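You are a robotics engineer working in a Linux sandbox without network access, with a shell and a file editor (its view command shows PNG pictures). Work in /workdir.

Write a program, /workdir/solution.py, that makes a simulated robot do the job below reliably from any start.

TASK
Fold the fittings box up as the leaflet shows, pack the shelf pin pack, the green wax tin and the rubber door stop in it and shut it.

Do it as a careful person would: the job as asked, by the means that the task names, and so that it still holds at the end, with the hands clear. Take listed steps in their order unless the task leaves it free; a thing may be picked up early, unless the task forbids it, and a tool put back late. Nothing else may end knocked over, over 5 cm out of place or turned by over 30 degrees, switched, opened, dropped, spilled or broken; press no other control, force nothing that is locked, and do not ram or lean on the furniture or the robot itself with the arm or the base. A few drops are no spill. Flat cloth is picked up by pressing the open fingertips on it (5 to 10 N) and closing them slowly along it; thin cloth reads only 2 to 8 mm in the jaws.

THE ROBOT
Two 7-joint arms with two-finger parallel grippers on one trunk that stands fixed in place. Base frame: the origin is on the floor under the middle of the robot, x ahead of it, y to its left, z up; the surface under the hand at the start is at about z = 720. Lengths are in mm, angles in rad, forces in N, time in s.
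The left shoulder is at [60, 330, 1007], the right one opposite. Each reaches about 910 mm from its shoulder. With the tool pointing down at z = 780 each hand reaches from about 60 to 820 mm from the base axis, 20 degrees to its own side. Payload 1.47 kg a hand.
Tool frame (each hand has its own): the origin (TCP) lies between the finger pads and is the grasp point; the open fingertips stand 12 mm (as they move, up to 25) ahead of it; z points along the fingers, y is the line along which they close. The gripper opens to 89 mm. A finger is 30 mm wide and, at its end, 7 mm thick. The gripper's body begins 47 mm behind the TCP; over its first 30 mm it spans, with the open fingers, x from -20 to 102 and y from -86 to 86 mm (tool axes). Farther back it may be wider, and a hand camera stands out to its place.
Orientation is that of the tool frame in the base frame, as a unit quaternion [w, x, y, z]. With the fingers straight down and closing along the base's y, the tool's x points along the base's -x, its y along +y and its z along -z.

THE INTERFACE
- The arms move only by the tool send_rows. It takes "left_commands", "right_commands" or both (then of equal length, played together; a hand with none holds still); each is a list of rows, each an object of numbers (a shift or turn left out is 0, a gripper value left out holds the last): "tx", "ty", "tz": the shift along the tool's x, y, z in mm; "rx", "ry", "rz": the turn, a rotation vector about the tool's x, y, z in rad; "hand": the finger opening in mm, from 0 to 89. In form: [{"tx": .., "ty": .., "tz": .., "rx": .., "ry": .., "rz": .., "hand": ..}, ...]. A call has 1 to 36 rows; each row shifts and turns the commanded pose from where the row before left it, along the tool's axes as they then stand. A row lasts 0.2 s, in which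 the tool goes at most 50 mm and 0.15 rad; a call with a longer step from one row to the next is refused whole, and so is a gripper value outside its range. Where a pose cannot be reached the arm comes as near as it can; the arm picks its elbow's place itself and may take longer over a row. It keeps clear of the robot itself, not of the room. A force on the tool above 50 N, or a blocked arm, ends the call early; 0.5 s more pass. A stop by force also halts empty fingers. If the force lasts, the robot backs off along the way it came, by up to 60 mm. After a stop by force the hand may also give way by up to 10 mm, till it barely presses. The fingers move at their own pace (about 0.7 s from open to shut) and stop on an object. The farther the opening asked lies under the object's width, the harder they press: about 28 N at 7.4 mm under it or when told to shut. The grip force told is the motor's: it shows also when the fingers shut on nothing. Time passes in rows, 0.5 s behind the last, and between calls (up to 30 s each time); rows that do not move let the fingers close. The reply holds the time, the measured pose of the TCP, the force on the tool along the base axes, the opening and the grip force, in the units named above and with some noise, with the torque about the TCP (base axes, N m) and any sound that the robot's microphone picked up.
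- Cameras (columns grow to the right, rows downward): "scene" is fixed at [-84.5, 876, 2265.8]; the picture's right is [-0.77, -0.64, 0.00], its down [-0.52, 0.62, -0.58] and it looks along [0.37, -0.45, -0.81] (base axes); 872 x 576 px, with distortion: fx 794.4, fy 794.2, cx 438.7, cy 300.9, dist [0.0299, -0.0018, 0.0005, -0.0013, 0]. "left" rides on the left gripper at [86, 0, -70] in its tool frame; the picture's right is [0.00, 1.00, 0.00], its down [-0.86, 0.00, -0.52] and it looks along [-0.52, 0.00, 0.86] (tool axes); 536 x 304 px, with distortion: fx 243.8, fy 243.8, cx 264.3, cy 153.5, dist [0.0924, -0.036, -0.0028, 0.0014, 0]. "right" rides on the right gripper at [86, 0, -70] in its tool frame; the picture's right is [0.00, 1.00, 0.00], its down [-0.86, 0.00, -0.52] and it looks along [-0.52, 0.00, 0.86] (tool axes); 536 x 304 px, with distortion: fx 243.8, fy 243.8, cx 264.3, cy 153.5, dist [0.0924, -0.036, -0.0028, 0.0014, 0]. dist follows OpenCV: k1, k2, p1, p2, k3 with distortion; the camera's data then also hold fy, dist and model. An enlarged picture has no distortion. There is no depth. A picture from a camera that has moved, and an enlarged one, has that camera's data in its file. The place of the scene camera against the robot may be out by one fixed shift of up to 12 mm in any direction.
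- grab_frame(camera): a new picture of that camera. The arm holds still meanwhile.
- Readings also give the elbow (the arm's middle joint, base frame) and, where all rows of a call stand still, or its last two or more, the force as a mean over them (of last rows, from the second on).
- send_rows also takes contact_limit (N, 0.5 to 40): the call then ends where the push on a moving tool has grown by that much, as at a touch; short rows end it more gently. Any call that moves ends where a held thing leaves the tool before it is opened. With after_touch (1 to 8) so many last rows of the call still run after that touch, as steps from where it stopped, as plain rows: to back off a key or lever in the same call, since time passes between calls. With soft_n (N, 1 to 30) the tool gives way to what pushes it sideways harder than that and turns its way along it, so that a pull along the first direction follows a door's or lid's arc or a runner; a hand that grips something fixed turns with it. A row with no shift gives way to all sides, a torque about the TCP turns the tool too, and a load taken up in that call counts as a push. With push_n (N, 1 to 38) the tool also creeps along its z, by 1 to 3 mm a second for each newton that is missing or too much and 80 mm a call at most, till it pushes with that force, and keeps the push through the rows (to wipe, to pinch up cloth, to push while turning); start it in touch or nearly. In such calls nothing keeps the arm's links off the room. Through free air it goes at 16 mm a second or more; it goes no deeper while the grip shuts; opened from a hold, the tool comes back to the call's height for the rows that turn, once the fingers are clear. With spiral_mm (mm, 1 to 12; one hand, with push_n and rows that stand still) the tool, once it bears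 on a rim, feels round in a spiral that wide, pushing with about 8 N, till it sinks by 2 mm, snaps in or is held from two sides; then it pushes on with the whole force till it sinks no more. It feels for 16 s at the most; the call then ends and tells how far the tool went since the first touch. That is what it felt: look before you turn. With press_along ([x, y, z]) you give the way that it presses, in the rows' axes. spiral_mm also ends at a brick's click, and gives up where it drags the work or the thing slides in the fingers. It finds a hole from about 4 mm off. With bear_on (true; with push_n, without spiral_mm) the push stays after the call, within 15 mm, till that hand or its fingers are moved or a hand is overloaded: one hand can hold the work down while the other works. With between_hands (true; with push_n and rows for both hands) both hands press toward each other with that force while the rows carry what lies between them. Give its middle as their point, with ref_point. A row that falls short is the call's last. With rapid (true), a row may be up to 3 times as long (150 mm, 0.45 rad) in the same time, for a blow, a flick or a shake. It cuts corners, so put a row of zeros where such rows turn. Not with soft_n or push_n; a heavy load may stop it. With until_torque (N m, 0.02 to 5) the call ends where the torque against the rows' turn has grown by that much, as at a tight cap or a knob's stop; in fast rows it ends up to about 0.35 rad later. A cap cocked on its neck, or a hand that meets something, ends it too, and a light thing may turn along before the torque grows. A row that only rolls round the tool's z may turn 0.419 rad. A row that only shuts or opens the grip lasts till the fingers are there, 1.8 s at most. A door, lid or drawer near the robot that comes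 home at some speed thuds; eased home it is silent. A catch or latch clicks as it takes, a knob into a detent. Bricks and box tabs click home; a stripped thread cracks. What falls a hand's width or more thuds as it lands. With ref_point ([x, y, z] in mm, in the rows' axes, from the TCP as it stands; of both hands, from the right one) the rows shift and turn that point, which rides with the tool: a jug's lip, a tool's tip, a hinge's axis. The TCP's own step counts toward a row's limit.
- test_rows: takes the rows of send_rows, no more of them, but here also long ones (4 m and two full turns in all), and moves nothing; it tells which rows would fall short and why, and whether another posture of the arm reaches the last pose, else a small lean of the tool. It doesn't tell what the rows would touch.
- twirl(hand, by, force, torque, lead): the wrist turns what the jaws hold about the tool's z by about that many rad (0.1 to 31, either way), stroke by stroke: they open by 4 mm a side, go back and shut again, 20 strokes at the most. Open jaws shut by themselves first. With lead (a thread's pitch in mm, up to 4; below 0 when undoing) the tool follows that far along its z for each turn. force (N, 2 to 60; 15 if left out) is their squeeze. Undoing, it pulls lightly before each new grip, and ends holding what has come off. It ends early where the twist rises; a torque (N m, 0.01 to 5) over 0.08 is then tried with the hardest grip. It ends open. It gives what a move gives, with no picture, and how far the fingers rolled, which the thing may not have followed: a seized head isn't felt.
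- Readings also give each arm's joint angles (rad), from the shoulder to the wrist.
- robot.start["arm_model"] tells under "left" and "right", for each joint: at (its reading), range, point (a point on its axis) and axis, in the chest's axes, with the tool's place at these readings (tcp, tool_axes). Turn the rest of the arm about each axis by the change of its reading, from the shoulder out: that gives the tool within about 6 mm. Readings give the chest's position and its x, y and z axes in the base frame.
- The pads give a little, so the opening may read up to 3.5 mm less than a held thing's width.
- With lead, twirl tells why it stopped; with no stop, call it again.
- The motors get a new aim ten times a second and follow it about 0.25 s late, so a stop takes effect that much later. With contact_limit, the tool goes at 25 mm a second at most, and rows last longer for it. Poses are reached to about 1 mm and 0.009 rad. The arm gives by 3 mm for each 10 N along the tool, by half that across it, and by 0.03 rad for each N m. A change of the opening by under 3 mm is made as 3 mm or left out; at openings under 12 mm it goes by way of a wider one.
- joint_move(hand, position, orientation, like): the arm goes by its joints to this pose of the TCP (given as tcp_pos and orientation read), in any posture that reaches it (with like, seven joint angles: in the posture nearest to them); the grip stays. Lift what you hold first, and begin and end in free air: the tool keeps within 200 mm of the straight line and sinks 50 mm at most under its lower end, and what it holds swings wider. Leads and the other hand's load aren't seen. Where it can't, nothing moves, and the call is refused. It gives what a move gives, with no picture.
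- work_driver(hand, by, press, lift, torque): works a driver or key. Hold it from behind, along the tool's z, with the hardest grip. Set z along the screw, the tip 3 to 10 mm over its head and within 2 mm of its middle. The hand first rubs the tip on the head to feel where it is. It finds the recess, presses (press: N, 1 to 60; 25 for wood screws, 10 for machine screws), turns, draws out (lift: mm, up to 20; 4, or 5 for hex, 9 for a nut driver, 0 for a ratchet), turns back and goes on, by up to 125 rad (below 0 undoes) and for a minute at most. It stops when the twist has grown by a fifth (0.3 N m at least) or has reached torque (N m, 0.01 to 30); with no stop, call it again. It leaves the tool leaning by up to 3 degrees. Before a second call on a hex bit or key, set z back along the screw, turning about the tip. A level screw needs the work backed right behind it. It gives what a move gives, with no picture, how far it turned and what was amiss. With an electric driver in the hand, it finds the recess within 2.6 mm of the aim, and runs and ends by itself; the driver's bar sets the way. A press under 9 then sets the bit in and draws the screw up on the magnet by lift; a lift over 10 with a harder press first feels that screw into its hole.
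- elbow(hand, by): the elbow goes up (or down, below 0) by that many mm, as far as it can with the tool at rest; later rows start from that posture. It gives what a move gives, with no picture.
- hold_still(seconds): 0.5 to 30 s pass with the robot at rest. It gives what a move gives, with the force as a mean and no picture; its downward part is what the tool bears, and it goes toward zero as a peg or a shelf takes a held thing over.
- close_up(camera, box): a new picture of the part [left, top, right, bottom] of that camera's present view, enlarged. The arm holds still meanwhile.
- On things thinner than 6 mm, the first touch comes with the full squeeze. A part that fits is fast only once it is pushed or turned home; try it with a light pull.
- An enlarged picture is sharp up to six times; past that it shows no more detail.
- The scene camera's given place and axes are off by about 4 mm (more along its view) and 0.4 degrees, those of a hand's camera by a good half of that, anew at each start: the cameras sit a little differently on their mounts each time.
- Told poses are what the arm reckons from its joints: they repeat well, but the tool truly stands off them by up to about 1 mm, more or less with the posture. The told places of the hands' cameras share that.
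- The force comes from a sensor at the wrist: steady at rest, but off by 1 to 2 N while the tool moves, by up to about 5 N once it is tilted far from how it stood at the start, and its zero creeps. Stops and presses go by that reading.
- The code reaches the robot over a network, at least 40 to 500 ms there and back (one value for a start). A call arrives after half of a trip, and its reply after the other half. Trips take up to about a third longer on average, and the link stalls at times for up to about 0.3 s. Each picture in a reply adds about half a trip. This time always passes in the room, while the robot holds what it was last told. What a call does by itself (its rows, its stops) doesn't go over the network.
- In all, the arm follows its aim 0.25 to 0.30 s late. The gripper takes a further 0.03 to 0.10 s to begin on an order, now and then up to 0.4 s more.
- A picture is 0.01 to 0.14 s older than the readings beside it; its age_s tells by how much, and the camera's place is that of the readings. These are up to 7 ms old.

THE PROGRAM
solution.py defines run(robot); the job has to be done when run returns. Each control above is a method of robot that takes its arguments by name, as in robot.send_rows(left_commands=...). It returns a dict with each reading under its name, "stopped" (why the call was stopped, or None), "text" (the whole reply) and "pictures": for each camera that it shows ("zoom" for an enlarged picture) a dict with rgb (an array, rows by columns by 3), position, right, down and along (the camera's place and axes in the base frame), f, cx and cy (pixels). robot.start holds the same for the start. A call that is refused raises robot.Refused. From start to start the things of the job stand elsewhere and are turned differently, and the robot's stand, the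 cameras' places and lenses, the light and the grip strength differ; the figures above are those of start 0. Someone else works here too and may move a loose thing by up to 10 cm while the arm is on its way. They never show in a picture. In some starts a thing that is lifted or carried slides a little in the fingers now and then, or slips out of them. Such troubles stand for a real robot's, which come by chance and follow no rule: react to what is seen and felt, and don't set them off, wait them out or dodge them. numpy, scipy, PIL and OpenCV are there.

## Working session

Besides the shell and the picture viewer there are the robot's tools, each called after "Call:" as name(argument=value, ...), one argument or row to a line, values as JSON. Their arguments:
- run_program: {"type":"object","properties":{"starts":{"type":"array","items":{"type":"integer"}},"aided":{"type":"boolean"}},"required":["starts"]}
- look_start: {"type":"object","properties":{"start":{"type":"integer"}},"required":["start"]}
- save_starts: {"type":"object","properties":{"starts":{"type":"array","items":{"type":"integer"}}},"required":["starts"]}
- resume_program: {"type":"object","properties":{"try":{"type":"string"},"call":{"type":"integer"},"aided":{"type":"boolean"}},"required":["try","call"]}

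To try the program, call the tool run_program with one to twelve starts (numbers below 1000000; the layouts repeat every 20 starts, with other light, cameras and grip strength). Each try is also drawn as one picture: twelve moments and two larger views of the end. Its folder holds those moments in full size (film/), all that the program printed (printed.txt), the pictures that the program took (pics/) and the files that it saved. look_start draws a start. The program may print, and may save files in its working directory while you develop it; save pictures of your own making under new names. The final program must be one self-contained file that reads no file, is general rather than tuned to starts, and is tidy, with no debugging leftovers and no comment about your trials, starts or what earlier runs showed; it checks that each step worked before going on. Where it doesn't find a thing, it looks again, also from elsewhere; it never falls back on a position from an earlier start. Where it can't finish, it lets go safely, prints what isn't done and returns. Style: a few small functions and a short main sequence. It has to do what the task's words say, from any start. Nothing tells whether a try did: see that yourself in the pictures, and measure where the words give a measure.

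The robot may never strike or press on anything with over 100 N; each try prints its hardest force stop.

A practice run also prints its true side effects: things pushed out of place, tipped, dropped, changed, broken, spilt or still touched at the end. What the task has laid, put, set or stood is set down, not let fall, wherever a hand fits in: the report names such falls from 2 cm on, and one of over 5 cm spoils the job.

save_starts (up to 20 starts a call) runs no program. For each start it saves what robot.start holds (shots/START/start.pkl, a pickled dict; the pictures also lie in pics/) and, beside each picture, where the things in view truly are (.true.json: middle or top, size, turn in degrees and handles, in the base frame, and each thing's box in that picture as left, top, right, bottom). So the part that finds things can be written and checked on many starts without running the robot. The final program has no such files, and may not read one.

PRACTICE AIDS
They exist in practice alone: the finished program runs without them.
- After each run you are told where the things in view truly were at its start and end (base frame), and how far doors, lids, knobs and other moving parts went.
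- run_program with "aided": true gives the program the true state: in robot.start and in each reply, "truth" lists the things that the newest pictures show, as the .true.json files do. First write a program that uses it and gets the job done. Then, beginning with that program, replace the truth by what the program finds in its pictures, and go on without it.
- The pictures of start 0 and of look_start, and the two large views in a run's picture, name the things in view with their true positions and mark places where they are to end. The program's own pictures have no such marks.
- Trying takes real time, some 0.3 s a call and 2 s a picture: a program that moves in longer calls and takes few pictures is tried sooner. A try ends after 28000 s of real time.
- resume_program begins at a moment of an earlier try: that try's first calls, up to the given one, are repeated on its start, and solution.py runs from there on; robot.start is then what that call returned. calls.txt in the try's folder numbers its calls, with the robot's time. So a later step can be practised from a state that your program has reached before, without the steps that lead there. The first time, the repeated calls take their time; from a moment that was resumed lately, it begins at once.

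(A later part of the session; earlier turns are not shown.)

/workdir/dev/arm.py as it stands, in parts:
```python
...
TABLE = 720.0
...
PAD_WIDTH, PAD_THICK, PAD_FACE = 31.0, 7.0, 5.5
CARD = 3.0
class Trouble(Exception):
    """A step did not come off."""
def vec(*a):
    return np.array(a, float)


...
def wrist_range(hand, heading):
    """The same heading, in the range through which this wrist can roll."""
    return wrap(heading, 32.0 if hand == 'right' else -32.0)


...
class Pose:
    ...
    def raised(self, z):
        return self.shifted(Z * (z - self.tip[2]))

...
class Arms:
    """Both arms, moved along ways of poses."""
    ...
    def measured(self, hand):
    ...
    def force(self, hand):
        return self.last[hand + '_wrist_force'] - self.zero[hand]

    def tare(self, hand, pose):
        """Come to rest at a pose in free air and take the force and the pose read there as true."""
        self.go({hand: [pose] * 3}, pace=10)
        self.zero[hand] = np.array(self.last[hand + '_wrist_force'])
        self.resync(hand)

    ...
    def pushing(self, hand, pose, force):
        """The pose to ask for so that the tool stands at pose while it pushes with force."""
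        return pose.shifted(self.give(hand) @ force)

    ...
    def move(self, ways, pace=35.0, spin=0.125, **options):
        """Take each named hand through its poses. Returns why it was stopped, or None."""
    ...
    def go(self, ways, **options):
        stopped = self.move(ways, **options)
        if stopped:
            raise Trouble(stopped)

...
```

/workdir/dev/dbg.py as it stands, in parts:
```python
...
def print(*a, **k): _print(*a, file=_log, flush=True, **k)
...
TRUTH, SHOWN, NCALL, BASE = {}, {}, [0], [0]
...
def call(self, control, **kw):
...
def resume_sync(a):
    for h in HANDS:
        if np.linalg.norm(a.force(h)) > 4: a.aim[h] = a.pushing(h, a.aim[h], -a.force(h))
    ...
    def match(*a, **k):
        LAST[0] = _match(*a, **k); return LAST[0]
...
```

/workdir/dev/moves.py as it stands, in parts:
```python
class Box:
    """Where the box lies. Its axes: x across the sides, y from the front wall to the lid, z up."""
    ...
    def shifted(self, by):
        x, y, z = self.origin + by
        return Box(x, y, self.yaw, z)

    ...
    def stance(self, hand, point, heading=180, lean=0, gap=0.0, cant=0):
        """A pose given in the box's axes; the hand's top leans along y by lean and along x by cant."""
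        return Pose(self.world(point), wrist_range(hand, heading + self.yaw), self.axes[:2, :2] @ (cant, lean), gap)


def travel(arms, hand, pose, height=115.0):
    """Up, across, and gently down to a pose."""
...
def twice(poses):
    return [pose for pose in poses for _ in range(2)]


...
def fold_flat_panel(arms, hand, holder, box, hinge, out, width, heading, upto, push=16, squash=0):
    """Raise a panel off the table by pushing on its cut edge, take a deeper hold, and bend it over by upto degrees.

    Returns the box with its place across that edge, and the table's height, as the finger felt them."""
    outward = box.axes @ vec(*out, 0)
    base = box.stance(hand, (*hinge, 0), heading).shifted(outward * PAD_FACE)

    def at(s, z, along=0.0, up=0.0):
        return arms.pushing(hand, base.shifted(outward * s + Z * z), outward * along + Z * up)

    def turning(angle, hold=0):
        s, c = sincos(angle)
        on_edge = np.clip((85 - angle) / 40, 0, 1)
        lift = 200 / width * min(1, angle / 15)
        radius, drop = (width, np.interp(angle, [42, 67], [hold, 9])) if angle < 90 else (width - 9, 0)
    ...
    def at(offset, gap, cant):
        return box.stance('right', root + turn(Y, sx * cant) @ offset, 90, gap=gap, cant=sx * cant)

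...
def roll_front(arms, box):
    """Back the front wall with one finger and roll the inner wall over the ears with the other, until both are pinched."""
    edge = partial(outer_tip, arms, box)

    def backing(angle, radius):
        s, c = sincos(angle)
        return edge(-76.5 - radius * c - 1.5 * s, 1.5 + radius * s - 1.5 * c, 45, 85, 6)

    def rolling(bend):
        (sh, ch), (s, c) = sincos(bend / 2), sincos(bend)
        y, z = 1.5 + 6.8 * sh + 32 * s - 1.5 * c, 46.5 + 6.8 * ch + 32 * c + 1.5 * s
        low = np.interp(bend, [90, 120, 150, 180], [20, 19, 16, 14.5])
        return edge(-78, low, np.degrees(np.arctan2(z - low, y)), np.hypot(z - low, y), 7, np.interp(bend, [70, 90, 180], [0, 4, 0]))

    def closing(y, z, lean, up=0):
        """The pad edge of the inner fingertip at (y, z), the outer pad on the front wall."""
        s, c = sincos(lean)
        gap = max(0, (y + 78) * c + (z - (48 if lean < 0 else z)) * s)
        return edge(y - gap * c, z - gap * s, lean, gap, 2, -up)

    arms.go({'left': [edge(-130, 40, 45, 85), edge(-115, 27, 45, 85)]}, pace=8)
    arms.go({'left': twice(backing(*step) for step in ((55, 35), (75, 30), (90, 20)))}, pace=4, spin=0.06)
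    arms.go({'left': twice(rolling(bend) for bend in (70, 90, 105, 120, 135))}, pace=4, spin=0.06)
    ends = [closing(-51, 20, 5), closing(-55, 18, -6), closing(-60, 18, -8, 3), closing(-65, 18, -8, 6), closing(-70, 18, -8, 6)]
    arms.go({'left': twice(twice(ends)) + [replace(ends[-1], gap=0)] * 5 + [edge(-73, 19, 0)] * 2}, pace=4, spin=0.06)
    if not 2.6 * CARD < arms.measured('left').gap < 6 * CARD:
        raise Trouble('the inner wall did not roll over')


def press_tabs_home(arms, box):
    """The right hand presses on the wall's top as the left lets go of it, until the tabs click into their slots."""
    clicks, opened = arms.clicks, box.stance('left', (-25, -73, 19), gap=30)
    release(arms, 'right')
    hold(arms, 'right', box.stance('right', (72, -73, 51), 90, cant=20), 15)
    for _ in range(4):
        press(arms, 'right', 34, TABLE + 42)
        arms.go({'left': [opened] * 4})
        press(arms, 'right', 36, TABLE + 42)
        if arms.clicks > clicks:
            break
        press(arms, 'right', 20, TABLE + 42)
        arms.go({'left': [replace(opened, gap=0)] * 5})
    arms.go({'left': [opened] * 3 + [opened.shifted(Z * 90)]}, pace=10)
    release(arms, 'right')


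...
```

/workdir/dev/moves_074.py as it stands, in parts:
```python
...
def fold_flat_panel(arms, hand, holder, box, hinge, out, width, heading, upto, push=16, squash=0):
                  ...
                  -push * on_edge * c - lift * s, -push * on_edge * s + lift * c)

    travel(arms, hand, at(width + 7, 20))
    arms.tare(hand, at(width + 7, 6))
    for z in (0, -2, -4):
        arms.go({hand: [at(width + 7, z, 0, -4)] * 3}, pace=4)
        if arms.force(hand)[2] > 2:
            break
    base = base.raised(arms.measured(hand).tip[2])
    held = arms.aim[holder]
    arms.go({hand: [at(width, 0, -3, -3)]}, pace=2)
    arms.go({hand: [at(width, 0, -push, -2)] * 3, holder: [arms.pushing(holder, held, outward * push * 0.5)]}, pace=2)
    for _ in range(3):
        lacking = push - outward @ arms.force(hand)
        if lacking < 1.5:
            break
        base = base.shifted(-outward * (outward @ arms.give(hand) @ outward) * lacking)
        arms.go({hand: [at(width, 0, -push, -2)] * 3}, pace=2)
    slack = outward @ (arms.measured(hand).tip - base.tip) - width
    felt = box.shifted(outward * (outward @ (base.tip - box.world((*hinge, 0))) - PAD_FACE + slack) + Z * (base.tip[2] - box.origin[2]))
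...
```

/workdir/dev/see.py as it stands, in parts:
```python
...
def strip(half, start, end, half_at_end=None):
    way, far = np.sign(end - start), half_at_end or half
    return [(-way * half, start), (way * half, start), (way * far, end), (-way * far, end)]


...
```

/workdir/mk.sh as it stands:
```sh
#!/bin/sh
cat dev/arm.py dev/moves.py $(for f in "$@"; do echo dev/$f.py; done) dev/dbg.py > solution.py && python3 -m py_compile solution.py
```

```bash
cd /workdir && f=runs/077_start5/log.txt; grep "fold_flat_panel:3" $f | grep -v travel | sed -n '10,42p' | cut -c1-150; echo; sed -n '/^\[52[89]\]/,/^\[540\]/p' $f | cut -c1-150;  sed -n '/^\[589\]/,/^\[600\]/p' $f | cut -c1-150; sed -n '336,360p' solution.py | cut -c1-150
```

```text
[128] fold_flat_panel:360<action:958 L(-24,-53,3.2) F(-3,0,28) R(72,21,13.0) F(5,2,24)  Rback_ear=-79 Rfront_ear=-79 Rside=161 
[129] fold_flat_panel:361<action:958 L(-24,-53,3.2) F(-3,0,28) R(72,21,13.0) F(5,2,23)   
[130] fold_flat_panel:365<action:958 L(-24,-53,3.2) F(-2,-0,29) R(138,20,64.8) F(-0,-0,-0)  Rback_ear=-44 Rfront_ear=-44 Rside=94 
[152] fold_flat_panel:338<action:958 L(25,-53,3.1) F(0,0,29) R(-159,22,2.6) F(0,-0,0)   
[153] fold_flat_panel:339<action:958 L(25,-53,3.1) F(0,0,29) R(-160,22,0.4) F(1,-1,3)   
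[154] fold_flat_panel:342<action:958 L(25,-53,3.1) F(0,0,29) R(-151,22,3.3) F(-1,-0,2)   
[155] fold_flat_panel:343<action:958 L(25,-53,2.9) F(6,0,29) R(-150,22,2.7) F(-4,1,8)   
[156] fold_flat_panel:349<action:958 L(25,-53,2.9) F(6,-0,29) R(-146,21,3.1) F(-5,1,8)   
[157] fold_flat_panel:349<action:958 L(25,-53,2.9) F(6,-0,29) R(-141,21,3.5) F(-5,0,8)   
[158] fold_flat_panel:349<action:958 L(25,-53,2.9) F(6,0,29) R(-136,20,3.3) F(-5,0,9)   
[159] fold_flat_panel:352<action:958 L(25,-53,3.0) F(6,-0,29) R(-119,21,24.7) F(0,0,-0)   
[160] fold_flat_panel:353<action:958 L(25,-53,3.1) F(1,-2,30) R(-133,22,3.5) F(-1,0,1)   
[161] fold_flat_panel:354<action:958 L(25,-53,3.0) F(6,0,29) R(-118,22,19.5) F(0,0,-0)   
[162] fold_flat_panel:355<action:958 L(25,-53,3.0) F(1,-2,30) R(-54,23,6.2) F(0,0,-0)   
[163] fold_flat_panel:360<action:958 L(25,-53,3.0) F(1,-1,29) R(-53,24,3.0) F(1,1,18)   
[164] fold_flat_panel:360<action:958 L(25,-53,3.0) F(1,-1,29) R(-53,24,2.9) F(1,1,24)   
[165] fold_flat_panel:361<action:958 L(25,-53,3.0) F(1,-1,29) R(-53,24,2.9) F(1,1,24)   
[166] fold_flat_panel:365<action:958 L(25,-53,3.0) F(1,-2,30) R(-119,23,66.0) F(-0,0,-0)   
[188] fold_flat_panel:338<action:958 L(25,-53,3.2) F(1,-2,30) R(-159,23,3.3) F(0,0,-0)   
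[189] fold_flat_panel:339<action:958 L(25,-53,3.2) F(1,-2,30) R(-161,22,0.4) F(0,0,2)   
[190] fold_flat_panel:342<action:958 L(25,-53,3.2) F(1,-2,30) R(-153,22,1.7) F(-3,-1,-0)  Lside=1 
[191] fold_flat_panel:343<action:958 L(25,-53,3.1) F(7,-2,30) R(-151,21,2.8) F(-4,1,6)  Lside=-0 
[192] fold_flat_panel:349<action:958 L(25,-53,3.1) F(7,-2,31) R(-146,21,3.1) F(-4,0,7)   
[193] fold_flat_panel:349<action:958 L(25,-53,3.1) F(7,-2,31) R(-141,21,3.3) F(-4,0,7)   
[194] fold_flat_panel:349<action:958 L(25,-53,3.1) F(7,-1,30) R(-136,20,3.3) F(-4,-0,7)   
[195] fold_flat_panel:352<action:958 L(25,-53,3.1) F(7,-2,31) R(-120,21,24.8) F(-0,-0,-0)   
[196] fold_flat_panel:353<action:958 L(25,-53,3.2) F(1,-2,30) R(-133,22,3.5) F(-1,0,1)   
[197] fold_flat_panel:354<action:958 L(25,-53,3.1) F(7,-2,31) R(-117,21,19.6) F(-0,-0,0)   
[198] fold_flat_panel:355<action:958 L(25,-53,3.2) F(1,-1,30) R(-54,23,7.1) F(-0,0,0)   
[199] fold_flat_panel:360<action:958 L(25,-53,3.2) F(1,-1,30) R(-52,23,3.1) F(0,1,17)   
[200] fold_flat_panel:360<action:958 L(25,-53,3.2) F(0,-1,30) R(-52,23,3.0) F(1,1,24)   
[201] fold_flat_panel:361<action:958 L(25,-53,3.2) F(1,-1,29) R(-52,23,3.0) F(1,1,24)   
[202] fold_flat_panel:365<action:958 L(25,-53,3.2) F(1,-2,30) R(-118,24,65.0) F(-0,0,-0)   

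[528] travel:263<fold_flat_panel:337 L(-1,137,3.1) F(1,-2,30) R(-1,315,114.2) F(0,-0,0)   
[529] travel:265<fold_flat_panel:337 L(-1,137,3.1) F(1,-2,30) R(-1,315,18.8) F(0,-0,0)   
[530] fold_flat_panel:338<action:1015 L(-1,137,3.1) F(1,-2,30) R(-0,316,1.9) F(0,-0,0)   
[531] fold_flat_panel:339<action:1015 L(-1,137,3.1) F(1,-2,30) R(-2,315,0.2) F(0,1,1)   
[532] fold_flat_panel:342<action:1015 L(-1,137,3.2) F(1,-1,30) R(-3,307,2.8) F(1,2,4)   
[533] fold_flat_panel:343<action:1015 L(-1,137,3.1) F(-0,-8,30) R(-3,297,3.0) F(-1,3,4)   
[534] fold_flat_panel:349<action:1015 L(-1,137,3.1) F(-0,-8,30) R(-2,288,3.1) F(-1,3,4)   
[535] fold_flat_panel:349<action:1015 L(-1,137,3.1) F(-0,-8,30) R(-2,277,3.2) F(-0,3,5)   
[536] fold_flat_panel:349<action:1015 L(-1,137,3.1) F(-0,-8,30) R(-2,268,3.1) F(0,3,5)   
[537] fold_flat_panel:352<action:1015 L(-1,137,3.1) F(-0,-8,30) R(0,256,29.4) F(-0,0,0)   
[538] fold_flat_panel:353<action:1015 L(-1,137,3.1) F(1,-2,30) R(-2,264,3.2) F(-1,1,2)   
[539] fold_flat_panel:354<action:1015 L(-1,137,3.1) F(-0,-7,30) R(1,255,24.3) F(-0,-0,0)   
[540] fold_flat_panel:355<action:1015 L(-1,137,3.1) F(1,-2,30) R(-1,223,28.2) F(-0,0,0)   
[589] travel:262<fold_flat_panel:337 L(-1,136,3.1) F(-2,0,28) R(-2,315,126.8) F(0,0,0) w88.3   
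[590] travel:263<fold_flat_panel:337 L(-1,136,3.1) F(-1,0,29) R(-2,315,115.7) F(0,0,0)   
[591] travel:265<fold_flat_panel:337 L(-1,136,3.1) F(-1,-1,29) R(-2,315,19.8) F(0,-0,0)   
[592] fold_flat_panel:338<action:1015 L(-1,136,3.1) F(-1,-0,29) R(-2,315,3.7) F(0,0,0)   
[593] fold_flat_panel:339<action:1015 L(-1,136,3.1) F(-1,0,28) R(-3,315,0.3) F(1,1,4)   
[594] fold_flat_panel:342<action:1015 L(-1,136,3.1) F(-1,-0,29) R(-2,309,0.5) F(-0,4,0)   
[595] fold_flat_panel:343<action:1015 L(-1,136,3.0) F(1,-8,30) R(-2,308,0.5) F(-0,13,2)   
[596] fold_flat_panel:349<action:1015 L(-1,136,3.0) F(0,-8,30) R(-2,307,0.5) F(1,17,3)   
[597] fold_flat_panel:352<action:1015 L(-1,136,2.9) F(0,-8,30) R(-2,299,21.9) F(-0,16,7)  lid_flap=37 
[598] fold_flat_panel:353<action:1015 L(-1,136,3.0) F(-1,-1,30) R(-2,309,1.7) F(2,8,3)  lid_flap=10 
[599] fold_flat_panel:354<action:1015 L(-1,136,3.0) F(1,-8,30) R(-2,302,17.0) F(0,20,9)  lid_flap=36 
[600] fold_flat_panel:355<action:1015 L(-1,136,3.0) F(-1,-1,30) R(-2,265,29.9) F(-0,3,5)  lid_flap=105 

    travel(arms, hand, at(width + 7, 20))
    arms.tare(hand, at(width + 7, 4))
    arms.go({hand: [at(width + 7, -1)] * 2}, pace=0.7)
    base = base.raised(arms.measured(hand).tip[2] + 0.3)
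    held = arms.aim[holder]
    arms.go({hand: [at(width + 7, 0), at(width - 2, 0)]}, pace=1.5)
    arms.go({hand: [at(width, 0, -push, -1.5)] * 3, holder: [arms.pushing(holder, held, outward * push * 0.5)]}, pace=2)
    for _ in range(3):
        lacking = push - outward @ arms.force(hand)
        if lacking < 1.5:
            break
        base = base.shifted(-outward * (outward @ arms.give(hand) @ outward) * lacking)
        arms.go({hand: [at(width, 0, -push, -1.5)] * 3}, pace=2)
    slack = outward @ (arms.measured(hand).tip - base.tip) - width
    felt = box.shifted(outward * (outward @ (base.tip - box.world((*hinge, 0))) - PAD_FACE + slack) + Z * (base.tip[2] - 0.3 - box.origin[2]))
    arms.go({hand: [turning(angle) for angle in (5, 10, 15, 20, 28, 35, 42, 42)]}, pace=3)
    arms.go({hand: [at(width + slack + 4, width / 2), at(width + slack + 4, 2), at(width + slack - 4, 2)], holder: [held]}, pace=4)
    arms.go({hand: [turning(angle, 6) for angle in (16, 20, 28, 35, 45, 45)], holder: [arms.pushing(holder, held, outward * push * 0.5)]}, pace=3)
    arms.go({hand: [turning(angle, 6) for angle in (*range(55, upto - 3, 12), upto, upto)], holder: [held]}, pace=4)
    if squash:
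        for _ in range(3):
            lacking = squash - arms.force(hand)[2]
            if lacking > 2.5:
                arms.go({hand: [arms.pushing(hand, arms.aim[hand], -Z * lacking)] * 3}, pace=3)
```

```bash
cd /workdir && f=runs/077_start5/log.txt; sed -n '/^\[326\]/,/^\[433\]/p' $f | grep -v "travel:\|stand_by" | cut -c1-190
```

```text
[329] fold_flat_panel:338<action:983 L(-25,-182,3.1) F(0,-0,-0) R(-1,48,3.4) F(-1,-0,29)   
[330] fold_flat_panel:339<action:983 L(-26,-181,-0.1) F(1,-2,2) R(-1,48,3.4) F(-1,-0,29)   
[331] fold_flat_panel:342<action:983 L(-27,-180,-0.1) F(3,-11,4) R(-1,47,3.4) F(-0,1,29)   
[332] fold_flat_panel:343<action:983 L(-22,-177,0.0) F(-1,-14,3) R(-1,48,3.4) F(-0,8,30)   
[333] fold_flat_panel:349<action:983 L(-22,-176,0.0) F(0,-16,3) R(-1,48,3.4) F(-0,9,30)   
[334] fold_flat_panel:352<action:983 L(-23,-165,31.5) F(-0,-14,6) R(-1,47,3.3) F(-0,9,30)  inner_wall=18 wall_top=24 box=(560,-180,721,181,0) 
[335] fold_flat_panel:353<action:983 L(-22,-179,0.1) F(3,-8,2) R(-1,47,3.3) F(-1,3,29)  inner_wall=2 wall_top=4 
[336] fold_flat_panel:354<action:983 L(-23,-166,26.6) F(2,-17,10) R(-1,48,3.6) F(-0,8,30)  inner_wall=19 wall_top=24 
[337] fold_flat_panel:355<action:983 L(-23,-142,40.6) F(0,-5,5) R(-1,47,3.6) F(-1,2,29)  inner_wall=56 wall_top=25 
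[338] fold_flat_panel:363<action:983 L(-21,-187,14.8) F(-0,0,0) R(-1,47,3.6) F(-0,3,29)  inner_wall=26 wall_top=11 
felt [-0.  -0.7 -0.1]
[339] raise_front:428<action:986 L(-21,-182,6.4) F(-0,1,0) R(-1,47,3.6) F(-0,3,30)   
[340] raise_front:429<action:986 L(-23,-81,57.2) F(-0,-2,1) R(-1,47,3.6) F(-0,2,29)  front_wall=84 inner_wall=30 wall_top=14 
[341] raise_front:430<action:986 L(-24,-75,60.8) F(-0,-1,3) R(-1,47,3.6) F(-1,2,29)  front_wall=90 inner_wall=31 Lfront_ear=90 
[342] raise_front:431<action:986 L(-24,-75,48.1) F(0,-1,25) R(-0,47,3.6) F(-1,2,28)  front_wall=81 inner_wall=28 Lfront_ear=89 wall_top=86 
[343] raise_front:433<action:986 L(-24,-75,48.0) F(1,-2,27) R(-0,47,3.6) F(-1,2,28)  inner_wall=26 wall_top=87 
[344] crease_inner_wall:443<action:987 L(-24,-51,32.6) F(-1,3,8) R(-0,48,3.6) F(-1,2,29)  front_wall=87 inner_wall=46 wall_top=90 
[345] crease_inner_wall:443<action:987 L(-24,-49,26.2) F(-0,4,9) R(-0,47,3.6) F(-1,2,29)  front_wall=88 inner_wall=50 wall_top=98 
[346] crease_inner_wall:444<action:987 L(-24,-87,97.6) F(-0,0,0) w84.8 R(-0,47,3.6) F(-0,2,29)  front_wall=51 inner_wall=26 wall_top=53 
[347] roll_front:467<action:990 L(-24,-86,56.7) F(-0,0,1) w84.8 R(-0,47,3.6) F(-1,2,29)   
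[348] roll_front:468<action:990 L(-24,-47,54.7) F(0,-5,3) w86.4 R(-0,47,3.6) F(-1,2,29)  front_wall=89 
[349] roll_front:469<action:990 L(-23,-62,29.9) F(0,-2,2) w38.4 R(-0,46,5.0) F(2,1,4)  inner_wall=35 wall_top=78 box=(560,-182,721,181,0) STOP stopped in row 20 (left hand): the held thing l
[350] roll_front:469<action:990 L(-23,-62,30.0) F(0,-2,2) w38.4 R(-1,46,3.4) F(2,5,33)   
[351] roll_front:469<action:990 L(-24,-61,29.2) F(0,-4,6) w38.8 R(-1,46,3.5) F(2,5,33)  front_wall=90 Lfront_ear=90 Rfront_ear=90 wall_top=77 
[352] roll_front:469<action:990 L(-23,-63,25.5) F(1,-6,7) w32.3 R(-1,46,3.4) F(2,5,33)  inner_wall=39 wall_top=88 
[353] roll_front:471<action:990 L(-23,-72,22.0) F(1,2,6) w16.4 R(-1,46,3.4) F(1,4,33)  front_wall=88 inner_wall=82 wall_top=83 
[354] release:289<press_tabs_home:479 L(-24,-71,21.9) F(1,1,7) w16.0 R(1,48,113.4) F(-0,-0,-0)  inner_wall=83 box=(561,-180,721,182,0) 
[358] hold:282<press_tabs_home:480 L(-24,-72,22.0) F(-1,1,5) w15.5 R(76,-74,60.2) F(-0,-0,-0)   
[359] hold:283<press_tabs_home:480 L(-24,-72,22.0) F(0,0,5) w15.5 R(76,-72,49.7) F(-0,0,8)  inner_wall=87 
[360] press:275<hold:284 L(-24,-72,22.0) F(-0,0,5) w15.3 R(76,-72,49.4) F(1,0,14)   
[361] press:275<press_tabs_home:482 L(-24,-72,21.9) F(-2,1,5) w15.3 R(76,-72,49.1) F(4,2,33)   
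[362] press:275<press_tabs_home:482 L(-24,-72,21.9) F(-2,1,5) w15.3 R(76,-72,49.2) F(1,0,34)   
[363] press_tabs_home:483<action:991 L(-22,-73,18.3) F(-0,0,0) w29.5 R(76,-72,49.1) F(1,0,33)   
[364] press:275<press_tabs_home:484 R(76,-72,49.0) F(1,-1,36)  inner_wall=86 
[365] press:275<press_tabs_home:487 R(76,-72,49.2) F(-3,-1,19)   
[366] press:275<press_tabs_home:487 R(76,-72,49.2) F(1,0,21)  inner_wall=85 wall_top=81 
[367] press_tabs_home:488<action:991 L(-22,-70,18.1) F(0,1,3) w16.8 R(76,-72,49.2) F(1,-0,21)  box=(564,-178,721,183,0) 
[368] press:275<press_tabs_home:482 L(-22,-70,18.1) F(-0,2,3) w16.8 R(76,-72,49.1) F(1,1,32)   
[369] press_tabs_home:483<action:991 L(-22,-71,18.0) F(-0,-0,-0) w29.5 R(76,-72,49.0) F(1,1,32)   
[370] press:275<press_tabs_home:484 R(76,-72,48.9) F(1,-0,36)   
[371] press:275<press_tabs_home:487 R(76,-72,49.1) F(-2,-1,21)  inner_wall=83 wall_top=82 
[372] press:275<press_tabs_home:487 R(75,-72,49.1) F(-1,1,19)   
[373] press_tabs_home:488<action:991 L(-22,-71,17.6) F(-1,1,-0) w17.2 R(76,-72,49.1) F(-1,1,19)   
[374] press:275<press_tabs_home:482 R(76,-72,48.9) F(2,1,35)   
[375] press:275<press_tabs_home:482 R(76,-72,48.9) F(-0,0,34)   
[376] press_tabs_home:483<action:991 L(-22,-71,18.3) F(-0,0,0) w30.0 R(76,-72,48.9) F(-0,0,34)   
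[377] press:275<press_tabs_home:487 R(76,-72,49.0) F(-1,-1,20)  inner_wall=83 
[378] press_tabs_home:488<action:991 L(-22,-71,18.0) F(0,-1,2) w17.2 R(76,-72,49.1) F(-1,-1,20)   
[379] press:275<press_tabs_home:482 R(76,-72,49.0) F(0,1,32)   
[380] press_tabs_home:483<action:991 L(-22,-71,18.4) F(-0,0,-0) w30.0 R(76,-72,48.9) F(0,1,32)   
[381] press:275<press_tabs_home:484 R(76,-72,48.8) F(1,-0,36)  wall_top=83 
[382] press:275<press_tabs_home:487 R(76,-72,48.9) F(-3,-0,22)  inner_wall=81 
[383] press:275<press_tabs_home:487 R(76,-72,48.9) F(1,0,21)   
[384] press_tabs_home:488<action:991 L(-22,-71,17.5) F(1,-0,1) w17.6 R(76,-72,48.9) F(1,0,21)   
[385] press_tabs_home:489<action:991 L(-22,-71,108.3) F(-0,0,-0) w29.5 R(75,-72,48.9) F(1,0,21)  inner_wall=80 wall_top=84 
[386] release:289<press_tabs_home:490 R(77,-88,114.7) F(-0,0,0)  front_wall=52 inner_wall=51 Lfront_ear=89 Rfront_ear=89 wall_top=56 box=(568,-192,722,184,0) 
[392] look:737<fold_front:994 grab_frame  
   fit 0.66 err [ 1.  -1.8] 0.3 front_wall:54/52
[398] hold:282<action:981 R(-1,47,13.5) F(-0,0,0)   
[399] hold:283<action:981 R(-1,47,3.9) F(-1,1,11)   
[400] press:275<hold:284 R(-1,47,3.5) F(2,1,27)   
[401] press:275<hold:284 R(-1,47,3.5) F(-0,-0,30)   
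[405] roll_front:467<action:990 L(-26,-84,57.5) F(-0,1,0) w85.3 R(-1,47,3.5) F(-1,-0,30)   
[406] roll_front:468<action:990 L(-25,-47,55.0) F(2,-8,4) w88.1 R(-1,47,3.5) F(-0,0,30)  front_wall=90 Lfront_ear=90 Rfront_ear=90 
[407] roll_front:469<action:990 L(-26,-64,27.9) F(-1,-2,0) w31.2 R(-1,46,4.9) F(2,1,4)  front_wall=88 inner_wall=59 wall_top=69 box=(569,-196,721,184,0) STOP stopped in row 23 (left hand): t
[408] roll_front:469<action:990 L(-26,-65,28.1) F(0,-3,2) w32.8 R(-1,46,3.4) F(1,6,32)  front_wall=82 inner_wall=61 Lfront_ear=89 Rfront_ear=89 
[409] roll_front:469<action:990 L(-25,-65,24.6) F(-0,-1,0) w32.3 R(-1,45,4.9) F(2,1,3)  front_wall=85 wall_top=72 STOP stopped in row 2 (left hand): the held thing left the tool; the command
[410] roll_front:469<action:990 R(-2,46,3.4) F(2,5,33)   
[411] roll_front:469<action:990 L(-25,-63,24.3) F(1,-5,4) w33.2 R(-2,45,3.4) F(3,5,33)  front_wall=86 wall_top=71 
[412] roll_front:471<action:990 L(-25,-73,21.9) F(1,3,2) w9.7 R(-1,46,3.4) F(0,4,32)  front_wall=90 inner_wall=110 wall_top=70 
[413] release:289<press_tabs_home:479 L(-25,-74,21.9) F(0,1,3) w9.7 R(1,47,113.7) F(-0,-0,-0)  box=(571,-195,722,184,0) 
[417] hold:282<press_tabs_home:480 L(-24,-74,21.8) F(0,1,4) w9.2 R(75,-74,60.3) F(-0,0,-0)   
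[418] hold:283<press_tabs_home:480 L(-24,-74,21.8) F(-0,1,3) w9.2 R(76,-74,50.5) F(1,0,10)   
[419] press:275<hold:284 L(-25,-74,21.6) F(-0,1,3) w9.7 R(76,-74,50.1) F(1,0,14)  inner_wall=107 wall_top=73 
[420] press:275<press_tabs_home:482 L(-25,-74,20.2) F(-3,2,2) w9.7 R(76,-74,48.7) F(3,1,31)  inner_wall=96 wall_top=85 
   >> heard: click, click
[421] press:275<press_tabs_home:482 L(-25,-74,20.0) F(-3,2,1) w9.7 R(76,-74,48.7) F(0,-1,32)  inner_wall=94 wall_top=86 
[422] press_tabs_home:483<action:991 L(-22,-74,18.7) F(-0,0,-0) w29.5 R(76,-74,48.1) F(1,1,33)  inner_wall=88 wall_top=92 
[423] press:275<press_tabs_home:484 R(76,-74,48.0) F(2,0,38)  inner_wall=87 wall_top=92 
[424] press:275<press_tabs_home:484 R(76,-74,48.0) F(-1,-0,34)   
[425] press:275<press_tabs_home:484 R(76,-74,48.0) F(1,1,37)   
[426] press_tabs_home:489<action:991 L(-23,-75,107.7) F(-0,0,-0) w29.5 R(76,-74,48.0) F(1,1,38)   
[427] release:289<press_tabs_home:490 R(76,-73,114.0) F(-0,-0,-0)   
[433] look:737<fold_front:994 grab_frame  
```

```bash
cd /workdir && for d in runs/06[4-9]* runs/07[0-7]*; do python3 - $d <<'E'
import sys,re,os
d=sys.argv[1]
if not os.path.exists(d+'/log.txt'): sys.exit()
out=[];cur={}
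L=open(d+'/log.txt').read().split('\n')
for i,l in enumerate(L):
    for k,v in re.findall(r'(inner_wall|wall_top)=(\S+)',l): cur[k]=v
    if re.match(r'\[\d+\] roll_front',l) and not re.match(r'\[\d+\] roll_front',L[i+1]) :
        m=re.search(r'L\([^)]*\) F\([^)]*\) w(\S+)',l); out.append(f"| gap {m and m.group(1)} in{cur.get('inner_wall')} top{cur.get('wall_top')}")
    if re.match(r'\[\d+\] crease_inner',l) and not re.match(r'\[\d+\] crease_inner',L[i+1]): out.append(f"(rest in{cur.get('inner_wall')} top{cur.get('wall_top')})")
    if 'heard' in l: out.append(l.split('heard:')[1].strip())
    if re.match(r'\[\d+\] press_tabs_home:\d+<',l): out.append('.')
if out: print(d[5:],' '.join(out))
E
done
cat > dev/e.py <<'E'


def run(robot):
    arms = Arms(robot)
    h = 'right'
    for name, x, lean in (('flat', 386, (0, 0)), ('lean', 386, (4, 0))):
        P = lambda dx, z, y: Pose(vec(x + dx, y, TABLE + z), wrist_range(h, 273), vec(*lean), 0.0)
        travel(arms, h, P(0, 20, -400))
        out = []
        for rep in range(40):
            y = -420 + 1 * rep
            arms.tare(h, P(0, 4, y))
            s1 = arms.move({h: [P(0, -1, y)] * 2}, pace=0.7)
            z, f = arms.measured(h).tip[2] - TABLE, arms.force(h)[2]
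            s2 = arms.move({h: [arms.pushing(h, P(dx, z, y), vec(1.5, 0, -3.5)) for dx in (0, 8)]}, pace=1.2)
            out.append(f"z{z:.1f} f{f:.0f}/{arms.force(h)[2]:.0f} {arms.measured(h).tip[2] - TABLE:.1f}" + ' '.join(re.search(r'at (\d+) N', s).group(0) + t for s, t in ((s1, 'v'), (s2, 's')) if s))
        print('RES', name, out)
E
./mk.sh e
```

```text
065_start7 | gap 9.2 in117 top63 click, click
066_start7 | gap 13.9 in131 top35
067_start7 | gap 9.6 in111 top69 click, click
068_start2 | gap 6.7 in5 top15 | gap 6.1 in5 top8 | gap 49.3 in35 top80 . . | gap 17.3 in74 top89 . .
068_start7 | gap 13.9 in95 top75 click, click . .
068_start8 | gap 9.6 in111 top69 . click, click .
069_start2 | gap 44.5 in91 top33
071_start2 | gap 9.1 in119 top60
072_start2 | gap 9.6 in110 top70 click, click
073_start7 (rest in35 top46) | gap 9.2 in111 top69 click, click
074_start12 (rest in28 top53) | gap 13.3 in99 top73 click, click . .
074_start18 (rest in17 top56) | gap 15.1 in88 top79 . . click, click . .
074_start2 (rest in14 top55) | gap 14.4 in92 top77 . . click, click . .
074_start6 (rest in31 top50) | gap 9.2 in112 top68 click, click . .
074_start9 (rest in27 top52) | gap 10.4 in108 top70 click, click . .
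077_start5 (rest in26 top53) | gap 16.4 in82 top83 . . . . . . . . . | gap 9.7 in110 top70 click, click . .
077_start7 (rest in29 top51) | gap 12.4 in101 top72 click, click . .
077_start9 (rest in20 top52) | gap 16.0 in83 top83 . . click, click . .
```

Call:
run_program(
  starts=[9],
  aided=true,
)

```text
start 9: the program ran to its end; ended at 519 s after 247 calls; force stops 1, the hardest at 50 N; side effects: none; picture: runs/078_start9/film.png
truly, at the start (base frame, mm): fittings box middle [549.0, -128.0, 722.0], turned -142.0 degrees; shelf pin pack middle [640.0, 123.0, 733.0], turned 145.0 degrees; fittings box inside top [550.0, -130.0, 723.0], turned -142.0 degrees; green wax tin middle [544.0, 151.0, 732.0], turned -22.0 degrees; rubber door stop middle [432.0, 158.0, 735.0], turned -147.0 degrees; fittings box right front ear middle [388.0, -124.0, 722.0], turned to -0.0 degrees (shut 90.0, open 0.0); fittings box right side middle [450.0, -204.0, 722.0], turned to -0.0 degrees (shut 90.0, open 0.0); fittings box front wall middle [488.0, -50.0, 722.0], turned to -0.0 degrees (shut 90.0, open 0.0); fittings box wall top middle [472.0, -29.0, 722.0], turned to 0.0 degrees (shut 90.0, open 0.0); fittings box inner wall middle [456.0, -9.0, 722.0], turned to 0.0 degrees (shut 90.0, open 0.0); fittings box right back ear middle [511.0, -282.0, 722.0], turned to 0.0 degrees (shut 90.0, open 0.0); watch cushion middle [433.0, 370.0, 737.0], turned -90.0 degrees; watch cushion middle [513.0, 370.0, 737.0], turned -90.0 degrees; fittings box back wall middle [609.0, -207.0, 722.0], turned to -0.1 degrees (shut 90.0, open 0.0); watch cushion middle [593.0, 370.0, 737.0], turned -90.0 degrees; fittings box left front ear middle [584.0, 28.0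, 722.0], turned to -0.0 degrees (shut 90.0, open 0.0)
truly, at the end (base frame, mm): fittings box middle [549.0, -128.0, 722.0], turned -142.0 degrees; shelf pin pack middle [640.0, 123.0, 733.0], turned 145.0 degrees; fittings box inside top [550.0, -130.0, 723.0], turned -142.0 degrees; green wax tin middle [544.0, 151.0, 732.0], turned -22.0 degrees; rubber door stop middle [432.0, 158.0, 735.0], turned -147.0 degrees; fittings box right back ear middle [511.0, -282.0, 722.0], turned to 0.0 degrees (shut 90.0, open 0.0); fittings box right lid wing middle [578.0, -353.0, 721.0], turned to 0.0 degrees (shut 90.0, open 0.0); fittings box right side middle [450.0, -204.0, 722.0], turned to -0.0 degrees (shut 90.0, open 0.0); fittings box right front ear middle [388.0, -124.0, 722.0], turned to -0.0 degrees (shut 90.0, open 0.0); fittings box back wall middle [609.0, -207.0, 722.0], turned to -0.1 degrees (shut 90.0, open 0.0); fittings box lid middle [667.0, -281.0, 721.0], turned to 0.1 degrees (shut 90.0, open 0.0); watch cushion middle [433.0, 370.0, 737.0], turned -90.0 degrees; watch cushion middle [513.0, 370.0, 737.0], turned -90.0 degrees; fittings box lid flap middle [721.0, -352.0, 721.0], turned to -0.0 degrees (shut 90.0, open 0.0); watch cushion middle [593.0, 370.0, 737.0], turned -90.0 degrees; fittings box front wall middle [488.0, -50.0, 722.0], turned to -0.0 degrees (shut 90.0, open 0.0)
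truly, parts that move: fittings box right front ear turns from 90 (shut) to 0 (open) degrees: -0 at the start, -0 to -0 on the way, -0 at the end; fittings box right side turns from 90 (shut) to 0 (open) degrees: -0 at the start, -0 to -0 on the way, -0 at the end; fittings box front wall turns from 90 (shut) to 0 (open) degrees: -0 at the start, -0 to -0 on the way, -0 at the end; fittings box wall top turns from 90 (shut) to 0 (open) degrees: 0 at the start, 0 to 0 on the way, 0 at the end; fittings box inner wall turns from 90 (shut) to 0 (open) degrees: 0 at the start, 0 to 0 on the way, 0 at the end; fittings box right back ear turns from 90 (shut) to 0 (open) degrees: 0 at the start, 0 to 0 on the way, 0 at the end; fittings box back wall turns from 90 (shut) to 0 (open) degrees: -0.1 at the start, -0.1 to -0.1 on the way, -0.1 at the end; fittings box left front ear turns from 90 (shut) to 0 (open) degrees: -0 at the start, -0 to -0 on the way, -0 at the end
```

```bash
cd /workdir && grep RES $(ls -d runs/* | tail -1)/log.txt
```

```text
RES flat ['z0.0 f6/12 -0.1', 'z0.1 f1/6 0.1', 'z-0.1 f5/10 0.3', 'z-0.2 f5/6 -0.1', 'z0.1 f5/7 -0.1', 'z-0.1 f5/12 0.2', 'z0.0 f5/6 -0.1', 'z0.0 f5/6 0.0', 'z0.1 f2/0 0.1', 'z0.1 f5/6 0.0', 'z-0.2 f4/6 -0.3', 'z0.1 f1/4 0.0', 'z0.0 f5/6 0.1', 'z0.1 f4/5 -0.1', 'z0.0 f5/6 0.0', 'z-0.1 f1/6 0.1', 'z0.0 f1/3 0.2', 'z-0.1 f11/1 0.2at 50 Ns', 'z-0.1 f6/6 -0.1', 'z-0.2 f5/16 0.0', 'z-0.1 f5/6 0.0', 'z0.0 f5/13 0.0', 'z0.0 f2/6 0.1', 'z-0.1 f6/14 0.1', 'z0.0 f6/6 0.0', 'z-0.1 f4/7 0.0', 'z0.1 f6/6 0.3', 'z0.2 f3/8 0.0', 'z-0.1 f4/8 0.1', 'z0.0 f5/6 0.1', 'z0.0 f11/12 0.1', 'z-0.1 f5/7 0.2', 'z-0.1 f6/14 0.0', 'z0.2 f6/7 -0.2', 'z0.0 f2/8 -0.2', 'z0.0 f7/7 0.0', 'z-0.1 f5/6 0.2', 'z0.0 f6/8 0.2', 'z0.1 f6/6 0.1', 'z0.1 f6/7 0.0']
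RES lean ['z0.4 f5/6 0.4', 'z0.3 f8/10 0.6', 'z0.3 f5/6 0.4', 'z0.3 f3/5 0.5', 'z0.6 f4/6 0.4', 'z0.3 f5/6 0.3', 'z0.4 f4/6 0.5', 'z0.5 f4/5 0.3', 'z0.5 f4/1 0.4', 'z0.5 f4/6 0.3', 'z0.5 f10/6 0.5', 'z0.4 f5/6 0.5', 'z0.3 f5/5 0.5', 'z0.6 f4/-0 0.4', 'z0.4 f8/11 0.3', 'z0.4 f3/0 0.7', 'z0.5 f8/7 0.6', 'z0.4 f3/6 0.4', 'z0.5 f5/6 0.3', 'z0.5 f9/6 0.3', 'z0.3 f4/5 0.4', 'z0.4 f6/5 0.5', 'z0.5 f4/6 0.2', 'z0.5 f5/6 0.5', 'z0.5 f5/1 0.5', 'z0.4 f4/5 0.4', 'z0.2 f9/5 0.3', 'z0.4 f2/4 0.2', 'z0.4 f5/5 0.4', 'z0.3 f4/0 0.3', 'z0.6 f9/3 0.4', 'z0.8 f5/-0 0.5', 'z0.4 f4/7 0.3', 'z0.5 f9/6 0.5', 'z0.3 f9/5 0.4', 'z0.3 f5/5 0.5', 'z0.3 f5/5 0.3', 'z0.5 f9/5 0.4', 'z0.4 f4/5 0.3', 'z0.4 f8/4 0.2']
```

```bash
cd /workdir && python3 - <<'E'
p='dev/moves.py'; s=open(p).read()
s=s.replace('''    base = box.stance(hand, (*hinge, 0), heading).shifted(outward * PAD_FACE)
''','''    base = replace(box.stance(hand, (*hinge, 0), heading).shifted(outward * PAD_FACE), lean=-4 * outward[:2])
''')
s=s.replace('''    base = base.raised(arms.measured(hand).tip[2] + 0.3)
    held = arms.aim[holder]
    arms.go({hand: [at(width + 7, 0), at(width - 2, 0)]}, pace=1.5)
    arms.go({hand: [at(width, 0, -push, -1.5)] * 3, holder''','''    base = base.raised(arms.measured(hand).tip[2])
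    held = arms.aim[holder]
    arms.go({hand: [at(width + 7, 0, -1.5, -3.5), at(width, 0, -4, -3.5)]}, pace=1.2)
    arms.go({hand: [at(width, 0, -push, -2.5)] * 3, holder''')
s=s.replace("arms.go({hand: [at(width, 0, -push, -1.5)] * 3}, pace=2)","arms.go({hand: [at(width, 0, -push, -2.5)] * 3}, pace=2)")
s=s.replace('''    slack = outward @ (arms.measured(hand).tip - base.tip) - width
''','''    if push - outward @ arms.force(hand) > 5:
        raise Trouble("the finger missed the card's edge")
    slack = outward @ (arms.measured(hand).tip - base.tip) - width
''')
s=s.replace("Z * (base.tip[2] - 0.3 - box.origin[2]))","Z * (base.tip[2] - 0.4 - box.origin[2]))")
s=s.replace('''    arms.go({hand: [at(width + slack + 4, width / 2), at(width + slack + 4, 2), at(width + slack - 4, 2)], holder: [held]}, pace=4)
''','''    base = replace(base, lean=vec(0, 0))
    arms.go({hand: [at(width + slack + 4, width / 2), at(width + slack + 4, 1.5), at(width + slack - 4, 1.5)], holder: [held]}, pace=4)
''')
s=s.replace('''    arms.go({'left': twice(twice(ends)) + [replace(ends[-1], gap=0)] * 5 + [edge(-73, 19, 0)] * 2}, pace=4, spin=0.06)
''','''    arms.go({'left': twice(twice(ends)) + [replace(ends[-1], gap=0)] * 5 + [edge(-73, 21, 0)] * 2}, pace=4, spin=0.06)
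    for _ in range(3):
        gap = arms.measured('left').gap
        if 4 * CARD < gap < 8 * CARD:
            lower = [edge(-79, z, 0, gap + 8) for z in (21, 21, 7, 7)]
            arms.go({'left': lower + [edge(-78, 7, 0, gap)] + [edge(-73, 8, 0)] * 6}, pace=4)
''')
s=s.replace("clicks, opened = arms.clicks, box.stance('left', (-25, -73, 19), gap=30)","clicks, opened = arms.clicks, replace(arms.aim['left'], gap=30)")
open(p,'w').write(s)
E
cp dev/job.py /tmp/job.py
cat > dev/e.py <<'E'


def run(robot):
    arms = Arms(robot); BASE[0] = 346
    arms.aim['right'] = replace(arms.aim['right'], gap=0.0); resume_sync(arms)
    box = Box(561.5, -181.5, 182)
    roll_front(arms, box)
    press_tabs_home(arms, box)
    arms.call('hold_still', seconds=2)
E
./mk.sh e; grep "^\[31[0-9]\].*grab\|box=" runs/077_start5/log.txt | cut -c1-60,100-200 | sed -n 1,14p
```

```text
[1] travel:262<stand_by:743 L(-126,-480,200.1) F(0,-0,-0) w8,151,733,316,0) tin=(508,-48,732,109,0) stop=(540,103,735,329,0) 
[67] drag:314<place_blank:948 L(-8,-158,8.7) F(3,6,13) R(20,,199,0) 
[68] drag:314<place_blank:948 L(-13,-170,8.2) F(2,4,14) R(292,188,0) 
[70] release:289<drag:316 R(28,170,113.8) F(-0,-0,0)  box=(5
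[93] drag:314<place_blank:948 L(-1,-148,9.0) F(1,5,13) R(8,185,0) 
[94] drag:314<place_blank:948 L(-1,-153,8.9) F(1,5,14) R(9,1182,0) 
[96] release:289<drag:316 R(9,187,114.5) F(0,0,0)  box=(557,
[126] fold_flat_panel:354<action:958 L(-25,-52,3.2) F(-6,-1,box=(559,-179,721,183,0) 
[127] fold_flat_panel:355<action:958 L(-24,-53,3.2) F(-2,-0,-68 Rfront_ear=-68 Rside=159 box=(561,-178,721,183,0) 
[229] fold_flat_panel:349<action:958 L(25,-53,3.0) F(6,-0,30178,721,182,0) 
[316] look:737<fold_ears:976 grab_frame  
[334] fold_flat_panel:352<action:983 L(-23,-165,31.5) F(-0,-ll=18 wall_top=24 box=(560,-180,721,181,0) 
[349] roll_front:469<action:990 L(-23,-62,29.9) F(0,-2,2) w35 wall_top=78 box=(560,-182,721,181,0) STOP stopped in row 20 (left hand): the held thing left the to
[354] release:289<press_tabs_home:479 L(-24,-71,21.9) F(1,1,er_wall=83 box=(561,-180,721,182,0) 
```

Call:
resume_program(
  try="077_start5",
  call=346,
  aided=true,
)

```text
start 5: the program ran to its end; ended at 874 s after 41 calls; force stops 0; side effects: none; picture: runs/079_start5/film.png
truly, at the start (base frame, mm): fittings box middle [606.0, -271.0, 722.0], turned -147.0 degrees; shelf pin pack middle [453.0, 151.0, 733.0], turned -44.0 degrees; fittings box inside top [607.0, -273.0, 723.0], turned -147.0 degrees; green wax tin middle [508.0, -48.0, 732.0], turned 109.0 degrees; rubber door stop middle [540.0, 103.0, 735.0], turned -31.0 degrees; watch cushion middle [513.0, 270.0, 737.0], turned -90.0 degrees; watch cushion middle [433.0, 270.0, 737.0], turned -90.0 degrees; watch cushion middle [593.0, 270.0, 737.0], turned -90.0 degrees; fittings box right side middle [503.0, -339.0, 722.0], turned to -0.0 degrees (shut 90.0, open 0.0); fittings box right front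 ear middle [447.0, -254.0, 722.0], turned to -0.0 degrees (shut 90.0, open 0.0); short divider middle [565.0, 340.0, 753.0], turned 0.0 degrees; fittings box front wall middle [552.0, -188.0, 722.0], turned to -0.0 degrees (shut 90.0, open 0.0); fittings box wall top middle [537.0, -167.0, 722.0], turned to 0.0 degrees (shut 90.0, open 0.0); fittings box right back ear middle [557.0, -422.0, 722.0], turned to 0.0 degrees (shut 90.0, open 0.0); fittings box back wall middle [661.0, -354.0, 722.0], turned to -0.1 degrees (shut 90.0, open 0.0); fittings box inner wall middle [523.0, -145.0, 722.0], turned to 0.0 degrees (shut 90.0, open 0.0)
truly, at the end (base frame, mm): fittings box middle [561.0, -183.0, 722.0], turned -178.0 degrees; shelf pin pack middle [453.0, 151.0, 733.0], turned -44.0 degrees; fittings box inside top [561.0, -184.0, 723.0], turned -178.0 degrees; green wax tin middle [601.0, 162.0, 732.0], turned 103.0 degrees; rubber door stop middle [691.0, 140.0, 735.0], turned -36.0 degrees; fittings box wall top middle [559.0, -109.0, 766.0], turned to 94.9 degrees (shut 90.0, open 0.0); fittings box front wall middle [558.0, -106.0, 744.0], turned to 89.4 degrees (shut 90.0, open 0.0); fittings box inner wall middle [559.0, -113.0, 744.0], turned to 84.2 degrees (shut 90.0, open 0.0); fittings box left front ear middle [631.0, -107.0, 744.0], turned to 89.6 degrees (shut 90.0, open 0.0); fittings box right front ear middle [486.0, -112.0, 743.0], turned to 89.6 degrees (shut 90.0, open 0.0); fittings box right side middle [460.0, -186.0, 744.0], turned to 91.1 degrees (shut 90.0, open 0.0); fittings box left side middle [662.0, -179.0, 744.0], turned to 90.6 degrees (shut 90.0, open 0.0); fittings box left back ear middle [640.0, -254.0, 744.0], turned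 to 88.1 degrees (shut 90.0, open 0.0); fittings box back wall middle [565.0, -282.0, 722.0], turned to -0.0 degrees (shut 90.0, open 0.0); fittings box lid middle [568.0, -376.0, 721.0], turned to 0.0 degrees (shut 90.0, open 0.0); fittings box left lid wing middle [682.0, -374.0, 722.0], turned to 0.1 degrees (shut 90.0, open 0.0)
truly, parts that move: fittings box right side turns from 90 (shut) to 0 (open) degrees: -0 at the start, -0 to 161.1 on the way, 91.1 at the end; fittings box right front ear turns from 90 (shut) to 0 (open) degrees: -0 at the start, -78.9 to 168.9 on the way, 89.6 at the end; fittings box front wall turns from 90 (shut) to 0 (open) degrees: -0 at the start, -0.6 to 90.7 on the way, 89.4 at the end; fittings box wall top turns from 90 (shut) to 0 (open) degrees: 0 at the start, -0.2 to 97.7 on the way, 94.9 at the end; fittings box right back ear turns from 90 (shut) to 0 (open) degrees: 0 at the start, -78.9 to 168.6 on the way, 88.3 at the end; fittings box back wall turns from 90 (shut) to 0 (open) degrees: -0.1 at the start, -0.1 to 0.1 on the way, -0 at the end; fittings box inner wall turns from 90 (shut) to 0 (open) degrees: 0 at the start, 0 to 102.2 on the way, 84.2 at the end; fittings box right lid wing turns from 90 (shut) to 0 (open) degrees: 0 at the start, 0 to 0.1 on the way, 0.1 at the end
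```

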